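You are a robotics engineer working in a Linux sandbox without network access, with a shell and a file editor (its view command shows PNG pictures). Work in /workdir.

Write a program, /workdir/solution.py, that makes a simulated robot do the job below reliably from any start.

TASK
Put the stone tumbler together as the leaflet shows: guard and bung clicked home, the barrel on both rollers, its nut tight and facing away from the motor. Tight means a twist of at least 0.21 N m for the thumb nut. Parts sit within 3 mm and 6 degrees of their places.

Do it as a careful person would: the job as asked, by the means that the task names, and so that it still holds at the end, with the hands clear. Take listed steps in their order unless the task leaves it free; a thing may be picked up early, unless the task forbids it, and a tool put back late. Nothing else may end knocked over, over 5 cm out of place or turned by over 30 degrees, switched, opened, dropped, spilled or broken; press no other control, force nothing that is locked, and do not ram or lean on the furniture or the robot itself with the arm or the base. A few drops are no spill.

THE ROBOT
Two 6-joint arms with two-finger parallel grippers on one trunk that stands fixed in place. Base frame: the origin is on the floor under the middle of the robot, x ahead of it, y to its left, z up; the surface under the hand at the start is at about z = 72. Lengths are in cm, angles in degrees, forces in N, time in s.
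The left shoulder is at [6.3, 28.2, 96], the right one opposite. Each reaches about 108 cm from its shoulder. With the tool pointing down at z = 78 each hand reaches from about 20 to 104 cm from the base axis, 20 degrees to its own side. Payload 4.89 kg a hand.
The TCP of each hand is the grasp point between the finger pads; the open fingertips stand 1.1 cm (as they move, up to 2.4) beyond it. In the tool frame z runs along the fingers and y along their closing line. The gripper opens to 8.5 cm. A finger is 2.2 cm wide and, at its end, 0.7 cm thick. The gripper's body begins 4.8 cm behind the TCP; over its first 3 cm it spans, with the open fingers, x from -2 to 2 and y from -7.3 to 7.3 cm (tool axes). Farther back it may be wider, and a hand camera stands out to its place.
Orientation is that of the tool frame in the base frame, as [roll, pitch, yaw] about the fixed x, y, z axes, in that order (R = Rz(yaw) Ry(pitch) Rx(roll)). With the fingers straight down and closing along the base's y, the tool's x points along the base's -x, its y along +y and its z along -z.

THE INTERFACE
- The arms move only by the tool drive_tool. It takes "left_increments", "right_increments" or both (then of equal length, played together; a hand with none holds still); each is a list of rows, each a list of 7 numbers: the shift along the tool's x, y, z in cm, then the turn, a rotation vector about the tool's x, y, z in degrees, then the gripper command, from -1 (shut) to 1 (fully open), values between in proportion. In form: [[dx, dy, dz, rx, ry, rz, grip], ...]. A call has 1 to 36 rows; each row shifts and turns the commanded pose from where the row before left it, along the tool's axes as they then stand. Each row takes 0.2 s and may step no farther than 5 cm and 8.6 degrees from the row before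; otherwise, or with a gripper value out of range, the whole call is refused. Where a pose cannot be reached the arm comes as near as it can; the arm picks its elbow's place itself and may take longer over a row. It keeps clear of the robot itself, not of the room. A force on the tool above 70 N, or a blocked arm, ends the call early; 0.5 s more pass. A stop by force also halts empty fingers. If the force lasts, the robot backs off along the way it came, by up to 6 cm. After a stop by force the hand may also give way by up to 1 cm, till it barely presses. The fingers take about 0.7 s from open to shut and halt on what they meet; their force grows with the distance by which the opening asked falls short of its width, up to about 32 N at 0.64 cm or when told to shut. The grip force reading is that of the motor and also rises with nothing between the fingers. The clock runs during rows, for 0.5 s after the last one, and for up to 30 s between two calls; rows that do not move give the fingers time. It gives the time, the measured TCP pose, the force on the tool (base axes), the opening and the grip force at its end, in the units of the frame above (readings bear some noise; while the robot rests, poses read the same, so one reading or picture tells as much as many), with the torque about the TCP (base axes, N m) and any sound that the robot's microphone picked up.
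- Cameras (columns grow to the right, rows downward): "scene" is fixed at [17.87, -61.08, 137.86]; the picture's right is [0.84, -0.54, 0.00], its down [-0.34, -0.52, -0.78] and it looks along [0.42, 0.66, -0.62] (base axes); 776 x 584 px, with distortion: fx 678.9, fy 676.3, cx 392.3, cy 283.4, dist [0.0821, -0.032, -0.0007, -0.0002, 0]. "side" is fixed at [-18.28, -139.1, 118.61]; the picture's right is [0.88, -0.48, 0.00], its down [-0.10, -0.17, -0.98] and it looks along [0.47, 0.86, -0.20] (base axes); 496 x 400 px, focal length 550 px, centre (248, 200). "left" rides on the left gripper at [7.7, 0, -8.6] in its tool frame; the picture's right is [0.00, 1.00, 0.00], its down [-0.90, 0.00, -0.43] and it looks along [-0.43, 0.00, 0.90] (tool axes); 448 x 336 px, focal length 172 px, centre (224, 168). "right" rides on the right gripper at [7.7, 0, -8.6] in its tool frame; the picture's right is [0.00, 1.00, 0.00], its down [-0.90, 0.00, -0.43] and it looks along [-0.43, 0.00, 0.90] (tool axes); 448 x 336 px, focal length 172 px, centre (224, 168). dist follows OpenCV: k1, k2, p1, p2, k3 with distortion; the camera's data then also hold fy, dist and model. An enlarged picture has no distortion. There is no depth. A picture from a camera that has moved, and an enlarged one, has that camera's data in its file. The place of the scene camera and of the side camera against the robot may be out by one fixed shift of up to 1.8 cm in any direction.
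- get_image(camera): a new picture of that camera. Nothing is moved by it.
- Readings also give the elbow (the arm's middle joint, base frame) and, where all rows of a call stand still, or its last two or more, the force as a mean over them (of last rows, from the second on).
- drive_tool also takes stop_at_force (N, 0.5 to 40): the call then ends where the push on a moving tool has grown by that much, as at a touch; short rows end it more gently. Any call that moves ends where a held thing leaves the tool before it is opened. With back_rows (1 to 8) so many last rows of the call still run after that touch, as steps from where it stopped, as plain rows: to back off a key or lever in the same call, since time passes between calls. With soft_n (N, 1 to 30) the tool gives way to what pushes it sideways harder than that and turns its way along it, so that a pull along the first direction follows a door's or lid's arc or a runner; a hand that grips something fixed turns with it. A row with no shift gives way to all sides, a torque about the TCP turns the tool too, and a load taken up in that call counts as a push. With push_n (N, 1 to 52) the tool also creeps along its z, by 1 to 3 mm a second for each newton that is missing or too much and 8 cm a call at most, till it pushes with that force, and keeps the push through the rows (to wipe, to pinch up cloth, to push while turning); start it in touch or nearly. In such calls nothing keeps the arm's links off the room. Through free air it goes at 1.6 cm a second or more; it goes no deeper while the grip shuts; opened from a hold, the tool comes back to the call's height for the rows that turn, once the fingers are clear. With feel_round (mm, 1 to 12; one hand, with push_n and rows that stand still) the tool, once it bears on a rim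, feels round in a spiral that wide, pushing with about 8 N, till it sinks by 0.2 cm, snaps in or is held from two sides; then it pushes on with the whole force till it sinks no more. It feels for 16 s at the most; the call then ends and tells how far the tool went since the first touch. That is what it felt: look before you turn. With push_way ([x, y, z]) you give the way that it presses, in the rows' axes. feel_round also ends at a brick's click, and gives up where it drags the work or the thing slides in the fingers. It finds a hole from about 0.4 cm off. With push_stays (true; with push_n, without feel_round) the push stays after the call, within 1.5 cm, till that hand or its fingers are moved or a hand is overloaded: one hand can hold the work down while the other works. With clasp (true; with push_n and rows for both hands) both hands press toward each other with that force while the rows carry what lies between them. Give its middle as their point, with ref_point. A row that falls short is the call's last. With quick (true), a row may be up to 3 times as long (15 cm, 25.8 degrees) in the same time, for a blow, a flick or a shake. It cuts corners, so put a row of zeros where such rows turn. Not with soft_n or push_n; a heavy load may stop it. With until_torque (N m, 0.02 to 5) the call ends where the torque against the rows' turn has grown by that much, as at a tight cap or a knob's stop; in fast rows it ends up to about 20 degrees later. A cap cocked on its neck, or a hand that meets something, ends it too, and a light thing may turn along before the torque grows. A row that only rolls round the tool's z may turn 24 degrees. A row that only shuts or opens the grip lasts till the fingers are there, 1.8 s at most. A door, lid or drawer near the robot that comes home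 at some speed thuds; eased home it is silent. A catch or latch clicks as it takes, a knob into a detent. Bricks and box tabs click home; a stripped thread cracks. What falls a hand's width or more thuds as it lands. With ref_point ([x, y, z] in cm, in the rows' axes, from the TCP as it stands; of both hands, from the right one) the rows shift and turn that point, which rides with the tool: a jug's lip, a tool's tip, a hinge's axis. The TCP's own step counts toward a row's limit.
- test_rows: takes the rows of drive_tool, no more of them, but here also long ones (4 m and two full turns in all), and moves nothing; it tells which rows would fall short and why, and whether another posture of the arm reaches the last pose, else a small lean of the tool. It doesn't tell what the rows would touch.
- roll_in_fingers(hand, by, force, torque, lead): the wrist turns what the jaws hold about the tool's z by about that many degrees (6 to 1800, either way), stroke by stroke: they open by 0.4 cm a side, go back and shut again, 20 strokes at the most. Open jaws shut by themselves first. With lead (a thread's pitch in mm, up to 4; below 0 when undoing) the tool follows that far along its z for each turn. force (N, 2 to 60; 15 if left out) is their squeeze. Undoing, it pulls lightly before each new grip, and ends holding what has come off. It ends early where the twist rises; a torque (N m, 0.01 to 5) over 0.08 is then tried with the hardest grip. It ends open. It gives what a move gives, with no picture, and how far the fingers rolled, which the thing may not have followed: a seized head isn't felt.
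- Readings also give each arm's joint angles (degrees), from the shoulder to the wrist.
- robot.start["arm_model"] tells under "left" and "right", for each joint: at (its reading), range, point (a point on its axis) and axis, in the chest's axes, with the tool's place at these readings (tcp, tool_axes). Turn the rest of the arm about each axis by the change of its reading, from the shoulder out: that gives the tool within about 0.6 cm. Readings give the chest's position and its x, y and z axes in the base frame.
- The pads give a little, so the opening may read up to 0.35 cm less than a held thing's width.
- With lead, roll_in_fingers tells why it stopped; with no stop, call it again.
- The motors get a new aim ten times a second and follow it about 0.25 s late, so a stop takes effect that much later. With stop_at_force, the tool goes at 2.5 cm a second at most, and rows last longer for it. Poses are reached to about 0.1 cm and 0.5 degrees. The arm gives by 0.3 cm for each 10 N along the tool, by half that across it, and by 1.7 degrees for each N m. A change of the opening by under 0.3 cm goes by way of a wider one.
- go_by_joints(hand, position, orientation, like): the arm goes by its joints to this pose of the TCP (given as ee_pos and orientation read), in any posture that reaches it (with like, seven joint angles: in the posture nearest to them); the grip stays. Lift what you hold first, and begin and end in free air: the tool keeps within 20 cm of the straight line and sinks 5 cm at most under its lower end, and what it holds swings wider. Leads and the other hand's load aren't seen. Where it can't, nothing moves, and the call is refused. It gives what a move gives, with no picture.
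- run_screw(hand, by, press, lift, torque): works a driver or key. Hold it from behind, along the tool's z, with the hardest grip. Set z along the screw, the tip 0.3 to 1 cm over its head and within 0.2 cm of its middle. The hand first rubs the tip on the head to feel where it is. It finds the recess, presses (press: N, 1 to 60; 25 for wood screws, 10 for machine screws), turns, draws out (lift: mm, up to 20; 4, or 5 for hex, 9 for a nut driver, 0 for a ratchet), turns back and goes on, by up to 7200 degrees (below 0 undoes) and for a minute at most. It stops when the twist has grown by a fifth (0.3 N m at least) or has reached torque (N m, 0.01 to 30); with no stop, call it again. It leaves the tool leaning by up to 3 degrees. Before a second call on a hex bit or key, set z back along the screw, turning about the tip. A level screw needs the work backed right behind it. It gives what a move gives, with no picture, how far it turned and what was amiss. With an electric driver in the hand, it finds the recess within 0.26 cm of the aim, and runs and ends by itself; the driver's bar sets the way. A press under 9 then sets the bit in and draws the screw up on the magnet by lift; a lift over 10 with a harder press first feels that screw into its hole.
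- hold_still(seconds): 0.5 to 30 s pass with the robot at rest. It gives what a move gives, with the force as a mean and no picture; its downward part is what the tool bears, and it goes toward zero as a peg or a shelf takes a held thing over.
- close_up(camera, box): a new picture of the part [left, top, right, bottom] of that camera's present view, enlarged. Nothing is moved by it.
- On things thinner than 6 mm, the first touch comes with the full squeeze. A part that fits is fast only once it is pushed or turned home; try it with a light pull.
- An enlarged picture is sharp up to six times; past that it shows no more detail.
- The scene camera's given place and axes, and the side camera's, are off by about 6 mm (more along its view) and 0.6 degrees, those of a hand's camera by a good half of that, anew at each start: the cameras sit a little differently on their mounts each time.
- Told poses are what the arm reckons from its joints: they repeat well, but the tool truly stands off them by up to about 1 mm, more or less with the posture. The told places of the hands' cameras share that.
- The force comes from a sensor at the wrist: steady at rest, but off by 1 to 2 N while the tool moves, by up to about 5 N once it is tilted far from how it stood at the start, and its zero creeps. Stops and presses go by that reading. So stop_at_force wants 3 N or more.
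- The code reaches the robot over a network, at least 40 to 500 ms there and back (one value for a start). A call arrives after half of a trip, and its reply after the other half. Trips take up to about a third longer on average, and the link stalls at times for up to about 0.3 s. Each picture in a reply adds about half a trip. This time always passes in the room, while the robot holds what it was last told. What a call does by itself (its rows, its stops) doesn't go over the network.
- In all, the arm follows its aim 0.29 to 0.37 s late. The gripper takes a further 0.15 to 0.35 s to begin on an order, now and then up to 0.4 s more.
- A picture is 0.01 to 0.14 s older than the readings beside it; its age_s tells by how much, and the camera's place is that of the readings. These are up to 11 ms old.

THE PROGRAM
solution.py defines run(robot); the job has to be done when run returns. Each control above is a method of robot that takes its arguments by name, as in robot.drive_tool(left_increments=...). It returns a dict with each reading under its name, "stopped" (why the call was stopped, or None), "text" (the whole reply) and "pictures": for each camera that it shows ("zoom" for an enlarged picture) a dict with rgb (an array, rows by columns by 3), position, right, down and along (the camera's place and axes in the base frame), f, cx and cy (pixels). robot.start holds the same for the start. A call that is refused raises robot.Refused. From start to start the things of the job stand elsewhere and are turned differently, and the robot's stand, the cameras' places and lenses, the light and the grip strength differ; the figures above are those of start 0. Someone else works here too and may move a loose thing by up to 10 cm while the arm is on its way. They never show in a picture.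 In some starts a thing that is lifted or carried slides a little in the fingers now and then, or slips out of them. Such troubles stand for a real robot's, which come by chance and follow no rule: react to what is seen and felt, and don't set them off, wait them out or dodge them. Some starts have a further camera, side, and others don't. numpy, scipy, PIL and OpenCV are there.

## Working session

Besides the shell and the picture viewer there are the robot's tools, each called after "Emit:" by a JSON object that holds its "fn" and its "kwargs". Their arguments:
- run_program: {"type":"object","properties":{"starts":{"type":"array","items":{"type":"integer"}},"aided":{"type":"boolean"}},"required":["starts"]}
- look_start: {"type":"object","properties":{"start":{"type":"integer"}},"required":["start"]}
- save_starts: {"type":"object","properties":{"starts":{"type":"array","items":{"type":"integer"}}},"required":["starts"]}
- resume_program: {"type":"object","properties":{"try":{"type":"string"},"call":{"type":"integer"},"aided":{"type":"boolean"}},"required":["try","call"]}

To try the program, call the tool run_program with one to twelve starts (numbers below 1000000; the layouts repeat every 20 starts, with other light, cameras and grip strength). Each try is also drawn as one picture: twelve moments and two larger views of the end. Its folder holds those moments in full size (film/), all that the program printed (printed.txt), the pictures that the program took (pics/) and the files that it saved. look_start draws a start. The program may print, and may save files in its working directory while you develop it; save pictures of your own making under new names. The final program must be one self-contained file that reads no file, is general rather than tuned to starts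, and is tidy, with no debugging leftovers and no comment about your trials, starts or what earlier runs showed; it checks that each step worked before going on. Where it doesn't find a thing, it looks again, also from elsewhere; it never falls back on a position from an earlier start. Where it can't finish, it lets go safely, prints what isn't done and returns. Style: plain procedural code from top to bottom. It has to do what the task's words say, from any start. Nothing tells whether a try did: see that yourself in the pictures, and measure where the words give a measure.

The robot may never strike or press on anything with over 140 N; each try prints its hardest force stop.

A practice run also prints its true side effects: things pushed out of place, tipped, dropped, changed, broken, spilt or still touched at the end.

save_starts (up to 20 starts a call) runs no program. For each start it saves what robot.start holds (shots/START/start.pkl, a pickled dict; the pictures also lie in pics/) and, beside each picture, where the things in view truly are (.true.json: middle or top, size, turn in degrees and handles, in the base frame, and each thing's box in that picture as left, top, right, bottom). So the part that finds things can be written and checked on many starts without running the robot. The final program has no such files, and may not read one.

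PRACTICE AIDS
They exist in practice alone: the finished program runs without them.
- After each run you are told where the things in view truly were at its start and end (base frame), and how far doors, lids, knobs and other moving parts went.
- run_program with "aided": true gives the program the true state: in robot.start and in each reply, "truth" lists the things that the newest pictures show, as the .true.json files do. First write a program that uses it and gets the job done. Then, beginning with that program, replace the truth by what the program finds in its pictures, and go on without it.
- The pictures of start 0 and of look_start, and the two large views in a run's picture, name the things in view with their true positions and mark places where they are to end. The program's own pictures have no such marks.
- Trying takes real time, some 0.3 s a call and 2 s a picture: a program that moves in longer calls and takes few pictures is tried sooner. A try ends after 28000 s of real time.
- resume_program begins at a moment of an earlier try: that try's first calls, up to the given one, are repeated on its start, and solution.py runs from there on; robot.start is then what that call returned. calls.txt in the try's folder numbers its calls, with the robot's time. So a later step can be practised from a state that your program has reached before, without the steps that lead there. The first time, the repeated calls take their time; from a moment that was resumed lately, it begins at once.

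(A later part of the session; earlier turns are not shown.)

```bash
cd /workdir; cat w/src/d_vision.py w/src/e_finding.py
```

```text
# ---------------------------------------------------------------- pictures

def as_view(hand, picture):
    axes = Rotation.from_matrix(np.array([picture["right"], picture["down"], picture["along"]]).T).as_matrix()
    tones = cv2.GaussianBlur(np.sqrt(picture["rgb"].astype(np.float32) / 255), (0, 0), 0.9)
    return {"hand": hand, "rgb": picture["rgb"], "tones": tones, "told": (vec(*picture["position"]), axes),
            "f": picture["f"], "centre": vec(picture["cx"], picture["cy"]) - 0.5,
            "tool": tool(hand), "opening": opening(hand)}


def camera(view):
    """The camera's pose, with the measured error of its mount."""
    return compose(view["told"], state["mount_error"][view["hand"]])


def project(view, points):
    seen = local(camera(view), points)
    return view["centre"] + view["f"] * seen[..., :2] / np.maximum(seen[..., 2:], 0.1)


def onto_plane(view, pixels, z):
    eye, axes = camera(view)
    rays = np.c_[(pixels - view["centre"]) / view["f"], np.ones(len(pixels))] @ axes.T
    return eye + rays * (z - eye[2]) / np.minimum(rays[:, 2:], -1e-3)


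def look(hand, centre, radius):
    """An enlarged picture of a ball round a point."""
    wide = dict(state["wide_view"][hand], told=compose(tool(hand), state["mount"][hand]))
    height, width = wide["rgb"].shape[:2]
    around = np.vstack([EYE, -EYE]) @ camera(wide)[1].T
    pixels = project(wide, centre + radius * around)
    low, high = pixels.min(0), pixels.max(0)
    zoom = np.clip(min(vec(width, height) / (high - low)), 1.05, 6.0)
    half = vec(width, height) / zoom / 2
    middle = np.clip((low + high) / 2, half, vec(width, height) - half)
    box = [int(round(value)) for value in (*(middle - half), *(middle + half))]
    return as_view(hand, state["robot"].close_up(camera=hand, box=box)["pictures"]["zoom"])


def viewpoint(hand, target, distance, rotation, aside=0.0):
    """The tool pose that has the target at a distance, so many degrees from the camera's axis, away from the fingers."""
    eye, axes = state["mount"][hand]
    return target - rotation @ (eye + distance * axes @ turn(x=aside)[:, 2]), rotation


def visible_edges(form, pose, view, others=()):
    """The edge points that a view shows: their places, pixels and normals in the picture."""
    eye = camera(view)[0]
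    own_eye = local(pose, eye)
    edges = [form["edges"]]
    for radius, z0, z1 in form["outlines"]:
        spread = np.arccos(min(1.0, radius / max(np.hypot(*own_eye[:2]), 1e-6)))
        for a in np.arctan2(own_eye[1], own_eye[0]) + vec(-spread, spread)[:2 if spread > 0.5 else 0]:
            x, y = radius * np.cos(a), radius * np.sin(a)
            edges.append(line((x, y, z0), (x, y, z1), 6 + int(2 * (z1 - z0))))
    edges = np.vstack(edges)
    points = pose[0] + edges[:, :3] @ pose[1].T
    pixels = project(view, points)
    along = project(view, points + 0.01 * edges[:, 3:] @ pose[1].T) - pixels
    length = np.linalg.norm(along, axis=1)
    height, width = view["rgb"].shape[:2]
    shown = (pixels > 3).all(1) & (pixels < (width - 4, height - 4)).all(1) & (length > 0.25 * np.median(length))
    for solids, where in [(form["solids"], pose), (finger_solids(view["opening"]), view["tool"]), *others]:
        shown &= ~hidden(solids, local(where, points), local(where, eye))
    return points[shown], pixels[shown], along[shown][:, ::-1] * (1, -1) / length[shown, None]


def pixels_per_cm(view, point):
    return view["f"] / max(local(camera(view), point)[2], 1.0)


def sample(image, pixels):
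    pixels = pixels.astype(np.float32)
    return cv2.remap(image, pixels[..., 0], pixels[..., 1], cv2.INTER_LINEAR, borderMode=cv2.BORDER_REPLICATE)


def edge_offsets(view, pixels, normals, reach):
    """How far along its normal the picture's edge lies from each pixel, and how clear it is (0 to 1)."""
    steps = np.arange(-reach - 1, reach + 1.01, 0.5)
    across = pixels[:, None] + steps[None, :, None] * normals[:, None]
    sideways = (normals[:, ::-1] * (1, -1))[:, None]
    profile = sum(sample(view["tones"], across + k * sideways) for k in (-2, -1, 0, 1, 2)) / 5
    slope = np.linalg.norm(profile[:, 2:] - profile[:, :-2], axis=2)
    before, here, after = slope[:, :-2], slope[:, 1:-1], slope[:, 2:]
    steps = steps[2:-2]
    merit = np.minimum(here, 0.08) * np.exp(-0.5 * (steps / (0.6 * reach)) ** 2) * ((here >= before) & (here > after))
    best = np.arange(len(pixels)), merit.argmax(1)
    bend = np.minimum(before[best] - 2 * here[best] + after[best], -1e-9)
    offsets = steps[best[1]] + np.clip(0.25 * (before[best] - after[best]) / bend, -0.5, 0.5)
    return offsets, np.clip((here[best] - 0.008) / 0.025, 0, 1) * (merit[best] > 0)


def search(form, poses, shifts, view, step, others=()):
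    """Of all poses and shifts, the pose whose edges agree best with the picture's, and its score."""
    dx, dy = (cv2.Sobel(view["tones"], cv2.CV_32F, *order, scale=1 / 8) for order in ((1, 0), (0, 1)))
    xx, yy, xy = (dx * dx).sum(2), (dy * dy).sum(2), (dx * dy).sum(2)
    field = np.dstack([xx - yy, 2 * xy]) / (xx + yy + 0.025 ** 2)[..., None]
    field = cv2.GaussianBlur(field, (0, 0), max(0.5, 0.5 * step * pixels_per_cm(view, poses[0][0])))
    field[[0, -1]] = field[:, [0, -1]] = 0
    best = poses[0], -1.0
    for pose in poses:
        points, _, normals = visible_edges(form, pose, view, others)
        if len(points) < 12:
            continue
        wanted = np.c_[normals[:, 0] ** 2 - normals[:, 1] ** 2, 2 * normals[:, 0] * normals[:, 1]]
        scores = (sample(field, project(view, points[None] + shifts[:, None])) * wanted).sum(2).mean(1)
        if scores.max() > best[1]:
            best = shifted(pose, shifts[scores.argmax()]), float(scores.max())
    return best


def grid(step, *spans):
    """Shifts on a grid; each span is the vector out to which it goes, both ways."""
    shifts = np.zeros((1, 3))
    for span in spans:
        count = int(np.ceil(np.linalg.norm(span) / step))
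        shifts = (shifts[:, None] + np.linspace(-1, 1, 2 * count + 1)[None, :, None] * span).reshape(-1, 3)
    return shifts


def fit(form, pose, views, leeway, axes=EYE, reach=0.25, others=(), mount_leeway=None):
    """Fits a shape's edges to the pictures. Gives the pose and the share of edge points that agree.

    leeway is how far the pose is expected to be off: three shifts and three turns, in the given axes.
    With mount_leeway the error of the camera's mount is fitted too.
    """
    hand = views[0]["hand"]
    stiffness = 1 / np.maximum(np.r_[leeway, mount_leeway or np.zeros(6)], 1e-6) ** 2
    total, agreeing = np.zeros(12), 0.0
    for narrowing in (1, 1, 0.7, 0.5, 0.5, 0.35, 0.35, 0.35):
        slopes, gaps, weights, scales = [], [], [], []
        for view in views:
            points, pixels, normals = visible_edges(form, pose, view, others)
            if len(points) == 0:
                continue
            eye, lens = camera(view)
            seen = (points - eye) @ lens
            zoom = view["f"] / seen[:, 2]
            offsets, clear = edge_offsets(view, pixels, normals, max(2.5, reach * narrowing * np.median(zoom)))
            pull = np.c_[normals, -(normals * seen[:, :2]).sum(1) / seen[:, 2]]
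            world = pull @ lens.T
            slopes.append(np.c_[world @ axes, np.radians(np.cross(points - pose[0], world)) @ axes,
                                -pull, -np.radians(np.cross(seen, pull))])
            gaps.append(offsets / zoom)
            weights.append(clear)
            scales.append(np.maximum(0.25 * reach * narrowing, 0.7 / zoom))
        if sum(map(len, gaps)) < 12:
            return pose, 0.0
        slopes, gaps, weights, scales = map(np.concatenate, (slopes, gaps, weights, scales))
        change = np.zeros(12)
        for _ in range(5):
            trust = weights / (1 + ((gaps - slopes @ change) / scales) ** 2) / (5 * scales) ** 2
            change = np.linalg.solve(slopes.T @ (slopes * trust[:, None]) + np.diag(stiffness),
                                     slopes.T @ (trust * gaps) - stiffness * total)
        total += change
        pose = pose[0] + axes @ change[:3], turn(*axes @ change[3:6]) @ pose[1]
        if mount_leeway:
            state["mount_error"][hand] = compose(state["mount_error"][hand], (change[6:9], turn(*change[9:])))
        agreeing = np.mean((weights > 0.3) & (abs(gaps - slopes @ change) < np.maximum(0.045, 1.5 * scales)))
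    return pose, float(agreeing)


# ---------------------------------------------------------------- finding things

# A colour is given against the table's, as bounds on the logarithms of red over green, green over blue and green.
WOOD = (-0.06, 0.15), (-0.06, 0.25), (-1.2, 0.6)
DARK = (-0.3, -0.07), (-0.3, -0.07), (-2, -0.3)
# Each thing's colour, with the height and the radius of the patch that has it.
PATCHES = {"frame": (((-2, -0.28), (-2, -0.2), (-2, 2)), 3.0, 6.5),
           "barrel": (((0.28, 2), (-0.4, 0.22), (-3, 1)), 5.0, 4.0),
           "guard": (((0.15, 2), (0.26, 2), (-2, 2)), 3.5, 2.0),
           "lid": (((-0.3, -0.08), (-0.3, -0.08), (0.2, 2)), 1.2, 3.8),
           "nut": (((-0.15, 0.3), (0.3, 2), (-1, 2)), 1.2, 1.3),
           "bung": (DARK, 1.0, 3.4),
           **dict.fromkeys(ROLLERS, (DARK, 2.5, 1.0)),
           **dict.fromkeys(BLOCKS, (((-0.24, -0.055), (-0.16, 0.08), (-0.4, 2)), 1.6, 1.1))}
# The ways in which each part may rest, the usual one first, with the span of yaws that look different.
RESTS = {"barrel": [(EYE, 1), (turn(y=90), 360)], "lid": [(EYE, 1)], "nut": [(EYE, 1), (turn(y=90), 180)],
         "bung": [(EYE, 1), (turn(y=145.4), 360)],
         "guard": [(rotation, 360) for rotation in (EYE, turn(x=90), turn(x=-90), turn(y=90), turn(y=-90))],
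         **dict.fromkeys(ROLLERS, [(turn(y=90), 180)]),
         **dict.fromkeys(BLOCKS, [(EYE, 180), (turn(x=90), 360), (turn(y=90), 360), (turn(x=180), 180)])}
CELL = 0.4
GROUND = np.dstack(np.meshgrid(np.arange(18, 116, CELL), np.arange(-60, 76, CELL), TABLE_Z, indexing="ij"))


def tints(view):
    logs = np.log(cv2.GaussianBlur(view["rgb"].astype(np.float32), (0, 0), 1.0) + 4)
    return np.dstack([logs[..., 0] - logs[..., 1], logs[..., 1] - logs[..., 2], logs[..., 1]])


def coloured(view, bounds):
    """Marks the pixels whose colour lies within the bounds."""
    low, high = np.array(bounds).T + state["table_tint"][view["hand"]]
    found = tints(view)
    return ((found > low) & (found < high)).all(2).astype(np.float32)


def screens(*but):
    """All known things, as what may hide something."""
    return [(FORMS[name]["solids"], pose) for name, pose in state["poses"].items() if name not in but]


def colour_map(bounds, height, views, others=()):
    """For each cell of the ground, the share of the views that show the colour at a height, off the other things."""
    ground = GROUND + height * UP
    votes, looks = np.zeros((2, *ground.shape[:2]), np.float32)
    for view in views:
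        pixels, eye = project(view, ground), camera(view)[0]
        shown = ((pixels > 0) & (pixels < vec(*view["rgb"].shape[1::-1]) - 1)).all(2)
        shown[shown] = ~hidden(finger_solids(view["opening"]), local(view["tool"], ground[shown]),
                               local(view["tool"], eye), -0.3)
        suits = shown & (sample(coloured(view, bounds), pixels) > 0.5)
        behind = eye + (ground - eye) * (eye[2] - TABLE_Z) / (eye[2] - TABLE_Z - height)
        for solids, where in others:
            suits[suits] = ~hidden(solids, local(where, behind[suits]), local(where, eye), -0.4)
        weight = shown / np.sum((ground - eye) ** 2, 2) ** 3
        votes, looks = votes + suits * weight, looks + weight
    return (votes / np.maximum(looks, 1e-20)).astype(np.float32)


def likely_places(name, views, may_be_on=("cradle",)):
    """The places whose colour suits a thing and that no other known thing explains, the best first.

    The sockets have the colour of blocks, so they come last.
    """
    bounds, height, radius = PATCHES[name]
    disc = cv2.getStructuringElement(cv2.MORPH_ELLIPSE, (2 * round(radius / CELL) + 1,) * 2).astype(np.float32)
    scores = cv2.filter2D(colour_map(bounds, height, views, screens(name, *may_be_on)), -1, disc / disc.sum())
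    if name in ROLLERS:
        scores = scores * cv2.GaussianBlur(scores, (0, 0), 4 / CELL) * 4
    corner = state["poses"]["walls"][0]
    scores *= (GROUND[..., 0] > state["table_edge"] + 1) & (GROUND[..., :2] < corner[:2] - 2).all(2)
    scores = cv2.GaussianBlur(scores, (0, 0), 1.5) * np.clip((GROUND[..., 1] + 62) / 18, 0, 1)
    if name in BLOCKS:
        for socket in BLOCKS:
            near = np.linalg.norm(GROUND - placed(state["poses"]["frame"], PLACES[socket][0] * (1, 1, 0)), axis=2) < 2.5
            scores[near] = np.minimum(scores[near], 0.2)
    places = []
    while scores.max() > 0.15 and len(places) < 8:
        places.append(GROUND[np.unravel_index(scores.argmax(), scores.shape)])
        scores[np.linalg.norm(GROUND - places[-1], axis=2) < max(3.0, 1.8 * radius)] = 0
    return places


def find_walls(views):
    """The table ends where its colour does; ahead and to the left there are walls."""
    wood = colour_map(WOOD, 0, views)
    xs, ys = GROUND[:, 0, 0], GROUND[0, :, 1]
    ahead = wood[:, (ys > -50) & (ys < 50)].mean(1) > 0.25
    aside = wood[(xs > 40) & (xs < 80)].mean(0) > 0.5
    state["poses"]["walls"] = vec(xs[ahead].max(), ys[aside].max(), TABLE_Z), EYE
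    state["table_edge"] = xs[ahead].min()


def find_leaflet(views):
    """The leaflet stands behind the frame; its front edge and sides are where the table's colour ends."""
    guess = state["poses"]["frame"][0] + vec(16, 0, 0)
    view = min(views, key=lambda view: np.linalg.norm(project(view, guess) - vec(*view["rgb"].shape[1::-1]) / 2))
    wood = cv2.GaussianBlur(cv2.morphologyEx(coloured(view, WOOD), cv2.MORPH_OPEN, np.ones((5, 5))), (0, 0), 1.0)
    poses = [(guess, turn(z=angle) @ turn(y=LEAFLET_LEAN)) for angle in range(-8, 9)]
    pose, score = search(LEAFLET, poses, grid(0.4, vec(8, 0, 0), vec(0, 18, 0)), dict(view, tones=np.dstack([wood] * 3)), 0.4)
    note("leaflet", pose[0], heading(pose[1][:, 1]) - 90, score)
    if score > 0.25:
        state["poses"]["leaflet"] = pose


def overview():
    """Pictures of the whole table from above."""
    views = []
    stations = [(42, 114, 0), (58, 113, -3), (72, 110, -10)]
    for hand, y, row in (("right", -32, stations), ("left", 0, stations), ("left", 32, stations[::-1])):
        for x, z, lean in row:
            travel(hand, (vec(x, y, z), turn(y=lean) @ DOWN))
            height, width = state["wide_view"][hand]["rgb"].shape[:2]
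            box = [round(0.19 * width), 0, round(0.81 * width), round(0.62 * height)]
            views.append(as_view(hand, state["robot"].close_up(camera=hand, box=box)["pictures"]["zoom"]))
    return views


def vantage(hand, target, distance, yaw, lean):
    """A tool pose in reach from which the camera sees a target, turned as little as may be from the yaw; or None."""
    for more in (0, 30, -30, 60, -60, 90, -90, 135, -135):
        pose = viewpoint(hand, target, distance, turn(z=yaw + more) @ turn(y=lean) @ DOWN, 11)
        if reaches(hand, pose) and clearance(placed(pose, hand_skin(opening(hand)))) > 1.5 and can_go(hand, pose):
            return pose
    return None


def hover(place, distance, hands=HANDS):
    """Brings a camera over a place, and tells whose it is."""
    for hand in sorted(hands, key=lambda hand: (hand == "left") == (place[1] < -8)):
        for lean in (0, -15, -30):
            pose = vantage(hand, place, distance, 0, lean)
            if pose:
                travel(hand, pose)
                return hand
    return None


def frame_for(hand):
    """The frame's pose, at the table's height as this arm reckons it."""
    position, rotation = state["poses"]["frame"]
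    return vec(*position[:2], state["table"][hand]), rotation


def move_frame(pose):
    """Sets the frame's pose, and carries along the parts that sit in it."""
    state["poses"]["frame"] = pose
    for name in state["fitted"]:
        state["poses"][name] = compose(pose, PLACES[name])


def locate_frame(slack, spin):
    """Measures the frame with its blocks from above, within a shift and a turn of where it was. Tells whether it is there."""
    middle = placed(state["poses"]["frame"], vec(0, ROLLER_Y, RIM_Z))
    hand = hover(middle, 28 + slack)
    if hand is None:
        return False
    spots = [PLACES[name][0] for name in BLOCKS if name in state["fitted"]]
    form = shape(FRAME["solids"] + [solid + np.repeat(spot, 2) for spot in spots for solid in BLOCK["solids"]],
                 [FRAME["edges"]] + [BLOCK["edges"] + np.r_[spot, 0, 0, 0] for spot in spots])
    frame, others, view = frame_for(hand), screens("frame", *BLOCKS), look(hand, middle, 9.5 + slack)
    step = 0.08 + 0.025 * slack
    poses = [(frame[0], turn(z=angle) @ frame[1]) for angle in np.arange(-spin, spin, 8 * step)]
    pose, _ = search(form, poses, grid(step, slack * EYE[0], slack * EYE[1]), view, step, others)
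    pose, share = fit(form, pose, [view], [1, 1, 0, 0, 0, 3], others=others, reach=0.3)
    note("frame located", pose[0] - frame[0], turn_between(frame[1], pose[1]), share, show=(form, pose, view))
    if share > 0.5:
        move_frame(pose)
    return share > 0.5


def find_frame(views):
    for place in likely_places("frame", views, state["fitted"])[:3]:
        move_frame((place + vec(0, 4, 0), EYE))
        if locate_frame(5.0, 24):
            return True
    return False


def calibrate(hand):
    """Measures how the hand's camera really sits, and where the frame is for this arm, from the sockets."""
    frame = state["poses"]["frame"]
    middle, end = placed(frame, vec(0, ROLLER_Y, RIM_Z)), placed(frame, vec(0, SOCKETS[2][1], RIM_Z))
    views, marks = [], []
    for target, radius, distance, yaw, lean in ((middle, 10.5, 28, 0, 0), (end, 5.5, 18, 0, 0), (end, 5.5, 18, 90, 0),
                                                (end, 5.5, 24, 40, -28), (end, 5.5, 18, -90, 0), (end, 5.5, 22, -60, 28)):
        pose = vantage(hand, target, distance, yaw, lean)
        if pose is None:
            continue
        travel(hand, pose)
        view = look(hand, target, radius)
        pose, _ = search(FRAME, [frame], grid(0.1, vec(2, 0, 0), vec(0, 2, 0)), view, 0.1)
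        pose, share = fit(FRAME, pose, [view], [1, 1, 1, 0.5, 0.5, 1], reach=0.2)
        note("calibration view", pose[0] - frame[0], share)
        if share > 0.5:
            points, pixels, _ = visible_edges(FRAME, pose, view)
            views.append(view)
            marks.append((local(pose, points), pixels))
    if len(views) < 4:
        raise Trouble(f"the {hand} camera does not make out the sockets")

    def misses(x):
        state["mount_error"][hand] = x[:3], turn(*x[3:6])
        pose = frame[0] + x[6:9], turn(z=x[9]) @ frame[1]
        return np.concatenate([(project(view, placed(pose, points)) - pixels).ravel() / pixels_per_cm(view, end)
                               for view, (points, pixels) in zip(views, marks)] + [0.1 * x[:6]])

    x = least_squares(misses, np.zeros(10)).x
    misses(x)
    pose, share = fit(FRAME, (frame[0] + x[6:9], turn(z=x[9]) @ frame[1]), views, [1, 1, 1, 0, 0, 3],
                      reach=0.2, mount_leeway=[0.5] * 6)
    note("calibrated", hand, pose[0], heading(pose[1][:, 0]), share, state["mount_error"][hand][0])
    state["poses"]["frame"], state["table"][hand] = pose, pose[0][2]


def sight_frame(view):
    """Corrects the frame's place by the sockets that a view shows. Tells whether the view bears that place out."""
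    frame, others = frame_for(view["hand"]), screens("frame")
    if len(visible_edges(FRAME, frame, view, others)[0]) < 30:
        return True
    pose, share = fit(FRAME, frame, [view], [0.2, 0.2, 0, 0, 0, 0], others=others)
    note("frame", pose[0] - frame[0], share, show=(FRAME, pose, view))
    if share > 0.5:
        state["poses"]["frame"] = pose
    return share > 0.35


def resting_poses(form, rest, place):
    """The poses, for all yaws, in which a shape rests in one way with its middle over a place."""
    rotation, span = rest
    origin = -vec(*(rotation @ form["middle"])[:2], (form["skin"] @ rotation[2]).min())
    return [(place + turn(z=yaw) @ origin, turn(z=yaw) @ rotation) for yaw in np.arange(0, span, min(6, 18 / form["radius"]))]


def outline_of(name):
    """Both rollers are matched without the gear."""
    return PLAIN if name in ROLLERS else FORMS[name]


def levelled(axis):
    """The orientation of a round part that lies along an axis, with its y level and its x downward."""
    level = np.cross(UP, axis) / np.linalg.norm(np.cross(UP, axis))
    return np.c_[np.cross(level, axis), level, axis]


def as_roller(name, pose, views):
    """A roller's pose with any gear at +z, or None if it is the other roller."""
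    ends = [(pose[0], levelled(way * pose[1][:, 2])) for way in (1, -1)]
    shares = [fit(GEAR, end, views, [0.05] * 3 + [0] * 3)[1] for end in ends]
    note("gear", vec(*shares))
    return ends[np.argmax(shares)] if (max(shares) > 0.28) == (name == "geared roller") else None


def match(name, view, poses, slack):
    """The pose of a part that lies about as one of the poses has it, or None if the picture does not show that."""
    form, others = outline_of(name), screens(name, "cradle")
    step = 0.08 + 0.04 * slack
    pose, score = search(form, poses, grid(step, slack * EYE[0], slack * EYE[1]), view, step, others)
    turns = name in BLOCKS + ["guard"] or abs(pose[1][2, 2]) < 0.95
    pose, share = fit(form, pose, [view], [1, 1, 0.03, 0, 0, 5 * turns], others=others)
    note("match", name, pose[0], wrapped(heading(pose[1][:, 1]) - 90), score, share, show=(form, pose, view))
    return pose if score > 0.12 and share > 0.65 else None


def match_anyhow(name, views, place, slack):
    """The pose of a part that may have toppled, lean or lie on something, from two views; or None."""
    form, others = outline_of(name), screens(name, "cradle", "frame")
    step = 0.08 + 0.04 * slack
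    leans = grid(2, vec(0, 30, 0)) if name in ROLLERS else grid(10, vec(30, 0, 0), vec(0, 30, 0))
    ray = camera(views[0])[0] - place - PATCHES[name][1] * UP
    ray /= ray[2]
    by_frame = distance_to(FRAME["solids"], local(state["poses"]["frame"], place[None]))[0] < 4
    options = []
    for rest, lift in product(RESTS[name], (0, DECK_Z, 5.6, 9.5) if by_frame else (0, 2.0)):
        poses = resting_poses(form, rest, place + lift * ray)
        flat, _ = search(form, poses, grid(step, slack * EYE[0], slack * EYE[1]), views[0], step)
        if lift in (0, DECK_Z):
            pose, share = fit(form, flat, views, [1, 1, 0.03, 0, 0, 5 * (rest[1] > 1)], others=others)
            options.append((share, share, pose))
        middle, yaw = placed(flat, form["middle"]), flat[1] @ rest[0].T
        tilts = [yaw @ turn(*lean) @ yaw.T for lean in leans]
        pose, _ = search(form, [(middle + tilt @ (flat[0] - middle), tilt @ flat[1]) for tilt in tilts],
                         np.outer(np.arange(-min(lift, 2), 3, step), ray), views[1], step)
        pose, _ = fit(form, pose, views, [1, 1, 1, 10, 10, 10], others=others, reach=0.5)
        pose, share = fit(form, pose, views, [1, 1, 1, 10, 10, 10], others=others)
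        options.append((share - 0.08, share, pose))
    _, share, pose = max(options, key=lambda option: option[0])
    note("anyhow", name, placed(pose, form["middle"]), angle_between(pose[1][:, 2], UP), vec(*[option[1] for option in options]),
         show=(form, pose, views[0]))
    note("  second", show=(form, pose, views[1]))
    if name not in BLOCKS + ["guard"] and abs(pose[1][2, 2]) < 0.97:
        pose = pose[0], levelled(pose[1][:, 2])
    return pose if share > (0.72 if name in BLOCKS else 0.62) else None


def still_there(hand, name, slack):
    """Measures a part again where it was. Tells whether it is still there."""
    view = look(hand, middle_of(name), FORMS[name]["radius"] + slack)
    pose = match(name, view, [state["poses"][name]], slack)
    state["poses"][name] = pose or state["poses"][name]
    return bool(pose)


def middle_of_patch(name, view, place):
    """The middle of the patch of a part's colour that lies nearest to a place."""
    cells = GROUND[colour_map(*PATCHES[name][:2], [view], screens(name, "cradle", "frame")) > 0.5]
    for radius in (1.5, 1, 1, 1):
        near = cells[np.linalg.norm(cells - place, axis=1) < radius * FORMS[name]["radius"]]
        place = near.mean(0) if len(near) else place
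    return place


def examine(hand, name, place, anyhow):
    """The pose of a part at about a place under the hand's camera, or None. It may lie anyhow, or only as usual."""
    form, slack = outline_of(name), 4.0 if name in ROLLERS else 2.0
    if anyhow:
        place = middle_of_patch(name, look(hand, place, form["radius"] + 8), place)
    place = vec(*place[:2], state["table"][hand])
    middle = place + PATCHES[name][1] * UP
    views = [look(hand, middle, form["radius"] + slack + 0.5 + anyhow)]
    aside = anyhow and vantage(hand, middle + 3 * UP, 26 + form["radius"], 70 if hand == "right" else -70, -20)
    if aside:
        travel(hand, aside)
        views.append(look(hand, middle + 3 * UP, form["radius"] + slack + 3))
        pose = match_anyhow(name, views, place, slack)
    else:
        pose = match(name, views[0], resting_poses(form, RESTS[name][0], place + (name in ROLLERS) * 1.37 * UP), slack)
    return as_roller(name, pose, views) if pose and name in ROLLERS else pose


def find(name, views, anyhow=False):
    """Examines the likely places that the views show. Tells whether the part was found."""
    for place in likely_places(name, views, ("cradle", "frame") if anyhow else ("cradle",)):
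        hand = hover(place, 28 + outline_of(name)["radius"])
        pose = hand and examine(hand, name, place, anyhow)
        if pose:
            state["poses"][name] = pose
            return True
    return False


def look_for(name):
    """Looks for a part again, however it lies: round where it last was, then over the whole table."""
    if name in state["poses"]:
        place = vec(*middle_of(name)[:2], TABLE_Z)
        del state["poses"][name]
        hand = hover(place, 36)
        if hand and find(name, [look(hand, place, 18)], True):
            return
    if not find(name, overview(), True):
        raise Trouble(f"the {name} is not to be seen")


def survey():
    """Finds the table, the frame, the leaflet and the parts, and calibrates both cameras."""
    views = overview()
    for hand in HANDS:
        seen = np.vstack([tints(view).reshape(-1, 3)[::7] for view in views if view["hand"] == hand])
        state["table_tint"][hand] = np.median(seen, axis=0)
    find_walls(views)
    if not find_frame(views) and not find_frame(overview()):
        raise Trouble("the frame is not to be seen")
    find_leaflet(views)
    for hand in HANDS[::-1]:
        calibrate(hand)
    for name in PARTS:
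        find(name, views)
    if all(name in state["poses"] for name in ROLLERS):
        (first, axes), (second, _) = (state["poses"][name] for name in ROLLERS)
        state["poses"]["cradle"] = vec(*(first + second)[:2] / 2, TABLE_Z), turn(z=heading(axes[:, 1]))
```

```bash
cd /workdir; cat w/src/f_handling.py w/src/g_steps.py
```

```text
# ---------------------------------------------------------------- picking up

SPARES = 1.8, 1.0   # how much wider than a part the fingers come down: where there is room, and where there is little
# Where a part may be pinched with a tilted hand: the height on its axis, the yaw of the closing line and the width.
PINCHES = {"barrel": [(10.3, 0, 7.78)], "bung": [(0.95, 0, 7.76)], "lid": [(2.4, 0, 3.56)], "nut": [(1.4, 0, 2.9)],
           "guard": [(3.5, 90, 6.2), (4.4, 0, 2.9)], **dict.fromkeys(BLOCKS, [(1.6, 90, 2.4), (1.6, 0, 1.6)])}


def grips(name):
    """The tool poses, in a part's axes, in which it may be held, each with the width between the fingers."""
    if name in BLOCKS:
        return [((vec(0, 0, 1.1 + fingertip(width)), turn(z=yaw) @ DOWN), width)
                for yaw, width in ((90, 2.4), (-90, 2.4), (0, 1.6), (180, 1.6))]
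    if name in ROLLERS:
        return [((vec(0.8 - fingertip(2.2), 0, 0), turn(y=90) @ turn(z=yaw)), 2.2) for yaw in (0, 180)]
    if name == "guard":
        return [((vec(0, -0.26, 5.05 + fingertip(1.6)), turn(z=yaw) @ DOWN), 1.6) for yaw in (90, -90)]
    aside, tips, width = {"barrel": (-4.05, 6.4, 0.9), "bung": (0, 1.17, 1.8), "lid": (0, 1.3, 3.56), "nut": (0, 0.45, 2.9)}[name]
    return [(compose((np.zeros(3), turn(z=yaw)), (vec(0, aside, tips + fingertip(width)), DOWN)), width)
            for yaw in range(0, 360, 15)]


def tilted_grips(name):
    """Grips from all round a part's closing lines, for a part that has toppled or is hemmed in."""
    if name in ROLLERS:
        return [((vec(0, 0, along) + (0.6 - fingertip(2.2)) * axes[:, 2], axes), 2.2) for along in (-4, -2, 0, 2, 4)
                for about in (-30, -15, 0, 15, 30) for axes in (turn(z=about) @ turn(y=90) @ turn(z=yaw) for yaw in (0, 180))]
    return [(ahead((height * UP, turn(z=yaw + half) @ DOWN @ turn(y=tilt)), depth - fingertip(width)), width)
            for height, yaw, width in PINCHES[name] for half in (0, 180)
            for tilt in range(-180, 180, 15) for depth in (0.9, 0.45, 0.1, -0.3)]


def off_table(pose, width, table):
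    """Tells whether the hand keeps off the table: the fingers just, and the rest well."""
    points = hand_skin(width)
    return (placed(pose, points)[:, 2] - np.where(points[:, 2] < -3, 1.2, 0.15)).min() > table


def landing(name, in_hand, width):
    """The tool pose that sets a held part on the origin as nearly upright as may be, and by how much it then leans.

    From a lean of 20 degrees each part falls onto its foot.
    """
    upright = in_hand[1] @ RESTS[name][0][0][2]
    tilt = heading((-upright[2], upright[0]))
    for lean in (0, 10, 20, 45, 145) if name == "bung" else (0, 10, 20, 90, 110, 180):
        rotation = DOWN @ turn(y=tilt - np.copysign(lean, tilt))
        points = placed(in_hand, FORMS[name]["skin"]) @ rotation.T
        pose = -vec(*points.mean(0)[:2], points[:, 2].min()), rotation
        if rotation[2, 2] < -0.3 and off_table(pose, width, -0.3):
            return pose, lean
    return None, None


def choose_grip(name, hands, candidates, goal=None):
    """The hand, grip and width that leave the most room at the part and at its goal, and the opening; or None."""
    ends = [state["poses"][name]] + ([goal] if goal else [])
    worth = []
    for grip, width in candidates:
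        pose = compose(ends[0], grip)
        if pose[1][2, 2] < -0.3 and off_table(pose, width, min(state["table"].values()) - 0.1):
            lean = landing(name, inverse(grip), width)[1]
            cover = -local(grip, FORMS[name]["middle"])[2] + fingertip(width)
            missed = sum(np.linalg.norm(turn_between(pose[1], axes)) < 10 for axes in state["missed"])
            if lean is not None and (width < 1 or distance_to(FORMS[name]["solids"], placed(grip, hand_skin(width + 0.3))).min() > 0):
                worth.append((0.1 * width + 0.4 * cover - pose[1][2, 2] - lean / 45 - 0.3 * missed, grip, width))
    for spare in SPARES:
        options = []
        for rank, hand in enumerate(hands):
            for merit, grip, width in worth:
                tools = [compose(end, grip) for end in ends]
                if all(reaches(hand, pose) and reaches(hand, ahead(pose, -12)) for pose in tools):
                    wide = min(width + spare, 8.5)
                    room = min(clearance(placed(pose, hand_skin(wide)), [name]) for pose in tools)
                    strain = max(abs(arm_at(hand, pose)["roll"]) for pose in tools) / 1000
                    if room > spare / 6:
                        options.append((merit + min(room, 1.0) - strain - 0.3 * rank, hand, grip, width, wide))
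        for _, hand, grip, width, wide in sorted(options, key=lambda option: -option[0])[:20]:
            pose = compose(ends[0], grip)
            if can_go(hand, ahead(pose, -12), pose):
                return hand, grip, width, wide
    return None


def pick_up(name, hand, grip, width, wide):
    """Takes a part and lifts it, looking again on the way down. Tells whether it has it."""
    set_opening(hand, max(wide, 6.0))
    travel(hand, ahead(compose(state["poses"][name], grip), -12))
    if not still_there(hand, name, 1.0):
        return False
    move(hand, ahead(compose(state["poses"][name], grip), -5))
    if not still_there(hand, name, 0.4):
        return False
    pose = compose(state["poses"][name], grip)
    set_opening(hand, wide)
    move(hand, ahead(pose, -5))
    if feel_to(hand, pose, 6.0, 0.5) < 0.4:
        move(hand, pose, exact=True)
        set_opening(hand, 0)
        note("gripped", name, opening(hand), width, state["readings"][hand + "_finger_force"], angle_between(pose[1][:, 2], -UP))
        if -0.4 < opening(hand) - width < 0.35:
            state["held"][hand] = name, compose(inverse(tool(hand)), state["poses"][name])
            move(hand, shifted(tool(hand), 3 * UP), pace=1.0)
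            return True
    state["missed"].append(pose[1])
    let_go(hand, wide)
    return False


def held_pose(form, pose, views, level):
    """The simplest of these that the pictures bear out: the part has stayed, slid out, slid anyhow, or swung."""
    pads, axes = ahead(views[0]["tool"], 1.7)
    x, y, z = axes.T
    swings = [(pads + swing @ (pose[0] - pads), swing @ pose[1]) for swing in (turn(*y * a) for a in range(-30, 31, 3))]
    anyhow = grid(0.1, 1.4 * x, 0.1 * y, 1.4 * z)
    options = []
    for doubt, poses, shifts, leeway in ((0.0, [pose], grid(0.1), [0.3, 0.3, 0, 0.3, 0.3, 0.3]),
                                         (0.03, [pose], grid(0.1, 1.6 * z), [0.04, 0.3, 0.3, 0.3, 0.3, 0.3]),
                                         (0.06, [pose], anyhow, [0.3, 0.3, 0.3, 0.3, 0.3, 0.3]),
                                         (0.12, swings, anyhow, [0.3, 0.3, 0.3, 0.5, 5, 0.5]))[2 * level:]:
        for start in [pose] + [search(form, poses, shifts, view, 0.1)[0] for view in views]:
            found, share = fit(form, start, views, leeway, axes)
            options.append((share - doubt, share, found))
    note("options", vec(*[option[1] for option in options]))
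    return max(options, key=lambda option: option[0])[:0:-1]


def measure_held(hand):
    """Advances by 2.5 cm and measures how the part sits between the fingers, against two backgrounds."""
    name, in_hand = state["held"][hand]
    form = FORMS[name]
    first = look(hand, middle_of(name), form["radius"] + 1.0)
    move(hand, ahead(tool(hand), 2.5), pace=1.5)
    first.update(told=compose(tool(hand), compose(inverse(first["tool"]), first["told"])), tool=tool(hand))
    views = [look(hand, middle_of(name), form["radius"] + 1.0), first]
    pose, share = held_pose(form, state["poses"][name], views, tool(hand)[1][2, 2] > -0.5)
    note("held", name, local(tool(hand), pose[0]) - in_hand[0], in_hand[1] @ turn_between(state["poses"][name][1], pose[1]), share,
         show=(form, pose, views[0]))
    if share < 0.45:
        raise Trouble(f"the {name} is not to be made out between the fingers")
    state["poses"][name] = pose
    state["held"][hand] = name, compose(inverse(tool(hand)), pose)


def tool_for(hand, pose):
    """The tool pose that puts the held part at a pose."""
    return compose(pose, inverse(state["held"][hand][1]))


def free_places(name, hand):
    """Places on the table that both hands reach, by the room round them and their nearness."""
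    places = GROUND[::5, ::5].reshape(-1, 3)
    room = np.min([distance_to(solids, local(where, places + UP)) for solids, where in screens(name)]
                  + [places[:, 0] - state["table_edge"] + 4, places[:, 1] + 52], axis=0)
    wish = np.minimum(room - FORMS[name]["radius"], 8) - 0.02 * np.linalg.norm(places - tool(hand)[0], axis=1)
    for index in np.argsort(-wish):
        if room[index] > FORMS[name]["radius"] + 2 and all(
                reaches(either, (places[index] + lift * UP, DOWN)) for either in HANDS for lift in (3, 20)):
            yield vec(*places[index, :2], state["table"][hand])


def set_down(hand):
    """Stands the held part on a free place, as nearly upright as the grip allows."""
    name, in_hand = state["held"][hand]
    width = round(opening(hand), 1)
    over_origin = landing(name, in_hand, width)[0] or (vec(0, 0, 4), DOWN)
    for place in free_places(name, hand):
        for yaw in (0, 45, -45, 90, -90, 135, -135):
            pose = compose((place, turn(z=yaw)), over_origin)
            if (all(reaches(hand, near) for near in (pose, ahead(pose, -6), shifted(pose, 16 * UP)))
                    and clearance(placed(pose, hand_skin(width + SPARES[0])), [name]) > 1.5
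                    and clearance(arm_at(hand, pose)["joints"], [name], 7.0) > 6.5
                    and can_go(hand, shifted(pose, 2.5 * UP), pose, ahead(pose, -6))):
                travel(hand, shifted(pose, 2.5 * UP))
                feel_to(hand, shifted(pose, -0.5 * UP), 3.5, 0.12)
                note("set down", name, tool(hand)[0] - pose[0], angle_between(pose[1][:, 2], -UP), yaw)
                let_go(hand, width + SPARES[0])
                return
    raise Trouble(f"there is no free place for the {name}")


def put_aside(name):
    """Moves a part to a free place, righting it if it has toppled. Tells whether there was room to grip it."""
    choice = choose_grip(name, HANDS, grips(name)) or choose_grip(name, HANDS, tilted_grips(name))
    if choice and pick_up(name, *choice):
        set_down(choice[0])
    if choice:
        look_for(name)
    return bool(choice)


def loose_parts():
    return [name for name in PARTS if name in state["poses"] and name not in state["fitted"]]


def fetch(name, hands, goal=None):
    """Picks a part up in a grip that suits its goal, if need be by way of a free place. Tells with which hand."""
    state["missed"] = []
    if name not in state["poses"]:
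        look_for(name)
    for _ in range(8):
        choice = choose_grip(name, hands, grips(name), goal)
        if choice and pick_up(name, *choice):
            return choice[0]
        if choice:
            look_for(name)
        elif not put_aside(name):
            neighbours = sorted(loose_parts(), key=lambda other: np.linalg.norm(middle_of(other) - middle_of(name)))
            if not any(put_aside(other) for other in neighbours[1:3]):
                raise Trouble(f"there is no room to grip the {name}")
    raise Trouble(f"the {name} could not be picked up")


# ---------------------------------------------------------------- the parts that go in from above

def place_of(name, hand="left"):
    return compose(frame_for(hand), PLACES[name])


def line_up(name, height, radius):
    """Fetches a part and holds it over its place. Gives the hand and the tool pose that has the part home."""
    hand = fetch(name, HANDS, place_of(name))
    travel(hand, shifted(tool_for(hand, place_of(name, hand)), (height + 2.5) * UP))
    measure_held(hand)
    if not sight_frame(look(hand, place_of(name, hand)[0] + 0.7 * UP, radius)):
        raise Trouble("the frame is not where it was")
    return hand, tool_for(hand, place_of(name, hand))


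def short_of(hand, home):
    return -local(home, tool(hand)[0])[2]


def feel_home(hand, home, push, pace=0.1, spiral=4):
    """Feels the held part into its place, searching round where it meets a rim. Tells whether it got there."""
    for _ in range(3):
        feel_to(hand, ahead(tool(hand), short_of(hand, home) + 0.5), 4.0, pace)
        note("lowered", local(home, tool(hand)[0]))
        for options in ({"push_n": 5}, {"push_n": push, "feel_round": spiral}):
            if short_of(hand, home) > 0.35:
                drive(hand, still(5), **options)
                note("felt", options, local(home, tool(hand)[0]))
        if short_of(hand, home) <= 0.35:
            return True
    return False


def click_home(hand, home):
    """Feels the held part into its place and presses harder and harder till it clicks. Tells whether it is fast."""
    clicks = state["clicks"]
    if not feel_home(hand, home, 8) and state["clicks"] == clicks:
        return False
    for options in ({"push_n": 8}, {"push_n": 12}, {"push_n": 12, "feel_round": 3}, {"push_n": 20}):
        if state["clicks"] == clicks:
            drive(hand, still(6), **options)
    return state["clicks"] > clicks or holds_fast(hand)


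def holds_fast(hand):
    """Tells whether the held part resists a light pull."""
    drive(hand, still(5), push_n=1)
    return feel_to(hand, ahead(tool(hand), -0.6), 3.5, 0.05) > 0.2


def check_seat(hand, name):
    """Lets go of a part and looks whether it sits in its place."""
    let_go(hand, opening(hand) + 1.5, 3)
    set_opening(hand, 6.5)
    back_off(hand, 6)
    state["poses"][name], views = place_of(name, hand), []
    for yaw in (60, -60, None):
        views.append(look(hand, middle_of(name), FORMS[name]["radius"] + 1.5))
        sight_frame(views[-1])
        place = place_of(name, hand)
        pose, share = fit(FORMS[name], place, views, [0.3, 0.3, 0.1, 1, 1, 1], others=screens(name), reach=0.4)
        note("seat", name, pose[0] - place[0], turn_between(place[1], pose[1]), share, show=(FORMS[name], pose, views[-1]))
        if share > 0.55 and np.linalg.norm(pose[0] - place[0]) < 0.26:
            return
        aside = yaw and vantage(hand, middle_of(name), 24, yaw, -10)
        if aside:
            travel(hand, aside)
    raise Trouble(f"the {name} does not sit in its place")


def fit_block(name):
    hand, home = line_up(name, 4.8, 2.8)
    move(hand, shifted(home, 1.1 * UP), exact=True)
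    if not feel_home(hand, home, 10, 0.08):
        raise Trouble(f"{name} does not go into its socket")
    drive(hand, still(6), push_n=10)
    check_seat(hand, name)


def fit_roller(name):
    """The later work pushes toward the motor, so the geared roller is laid a little short of its place."""
    hand, home = line_up(name, 6.0, 10)
    home = shifted(home, -0.08 * (name == "geared roller") * state["poses"]["frame"][1][:, 1])
    move(hand, shifted(home, 2.5 * UP), exact=True)
    if not feel_home(hand, home, 6):
        raise Trouble(f"the {name} does not go into its bearings")
    check_seat(hand, name)


def fit_guard(name):
    """The guard ends close by the motor, so it keeps off it till it is past the motor's top."""
    hand, home = line_up(name, 8.3, 7)
    off_motor = -state["poses"]["frame"][1][:, 1]
    home = shifted(home, 0.08 * off_motor)
    move(hand, shifted(home, 7.2 * UP + 0.3 * off_motor), exact=True)
    if feel_to(hand, shifted(home, 5.5 * UP + 0.3 * off_motor), 4.0, 0.15) < 0.4:
        move(hand, shifted(home, 5.5 * UP), exact=True)
    if not click_home(hand, home):
        raise Trouble("the guard does not click home")
    check_seat(hand, name)
```

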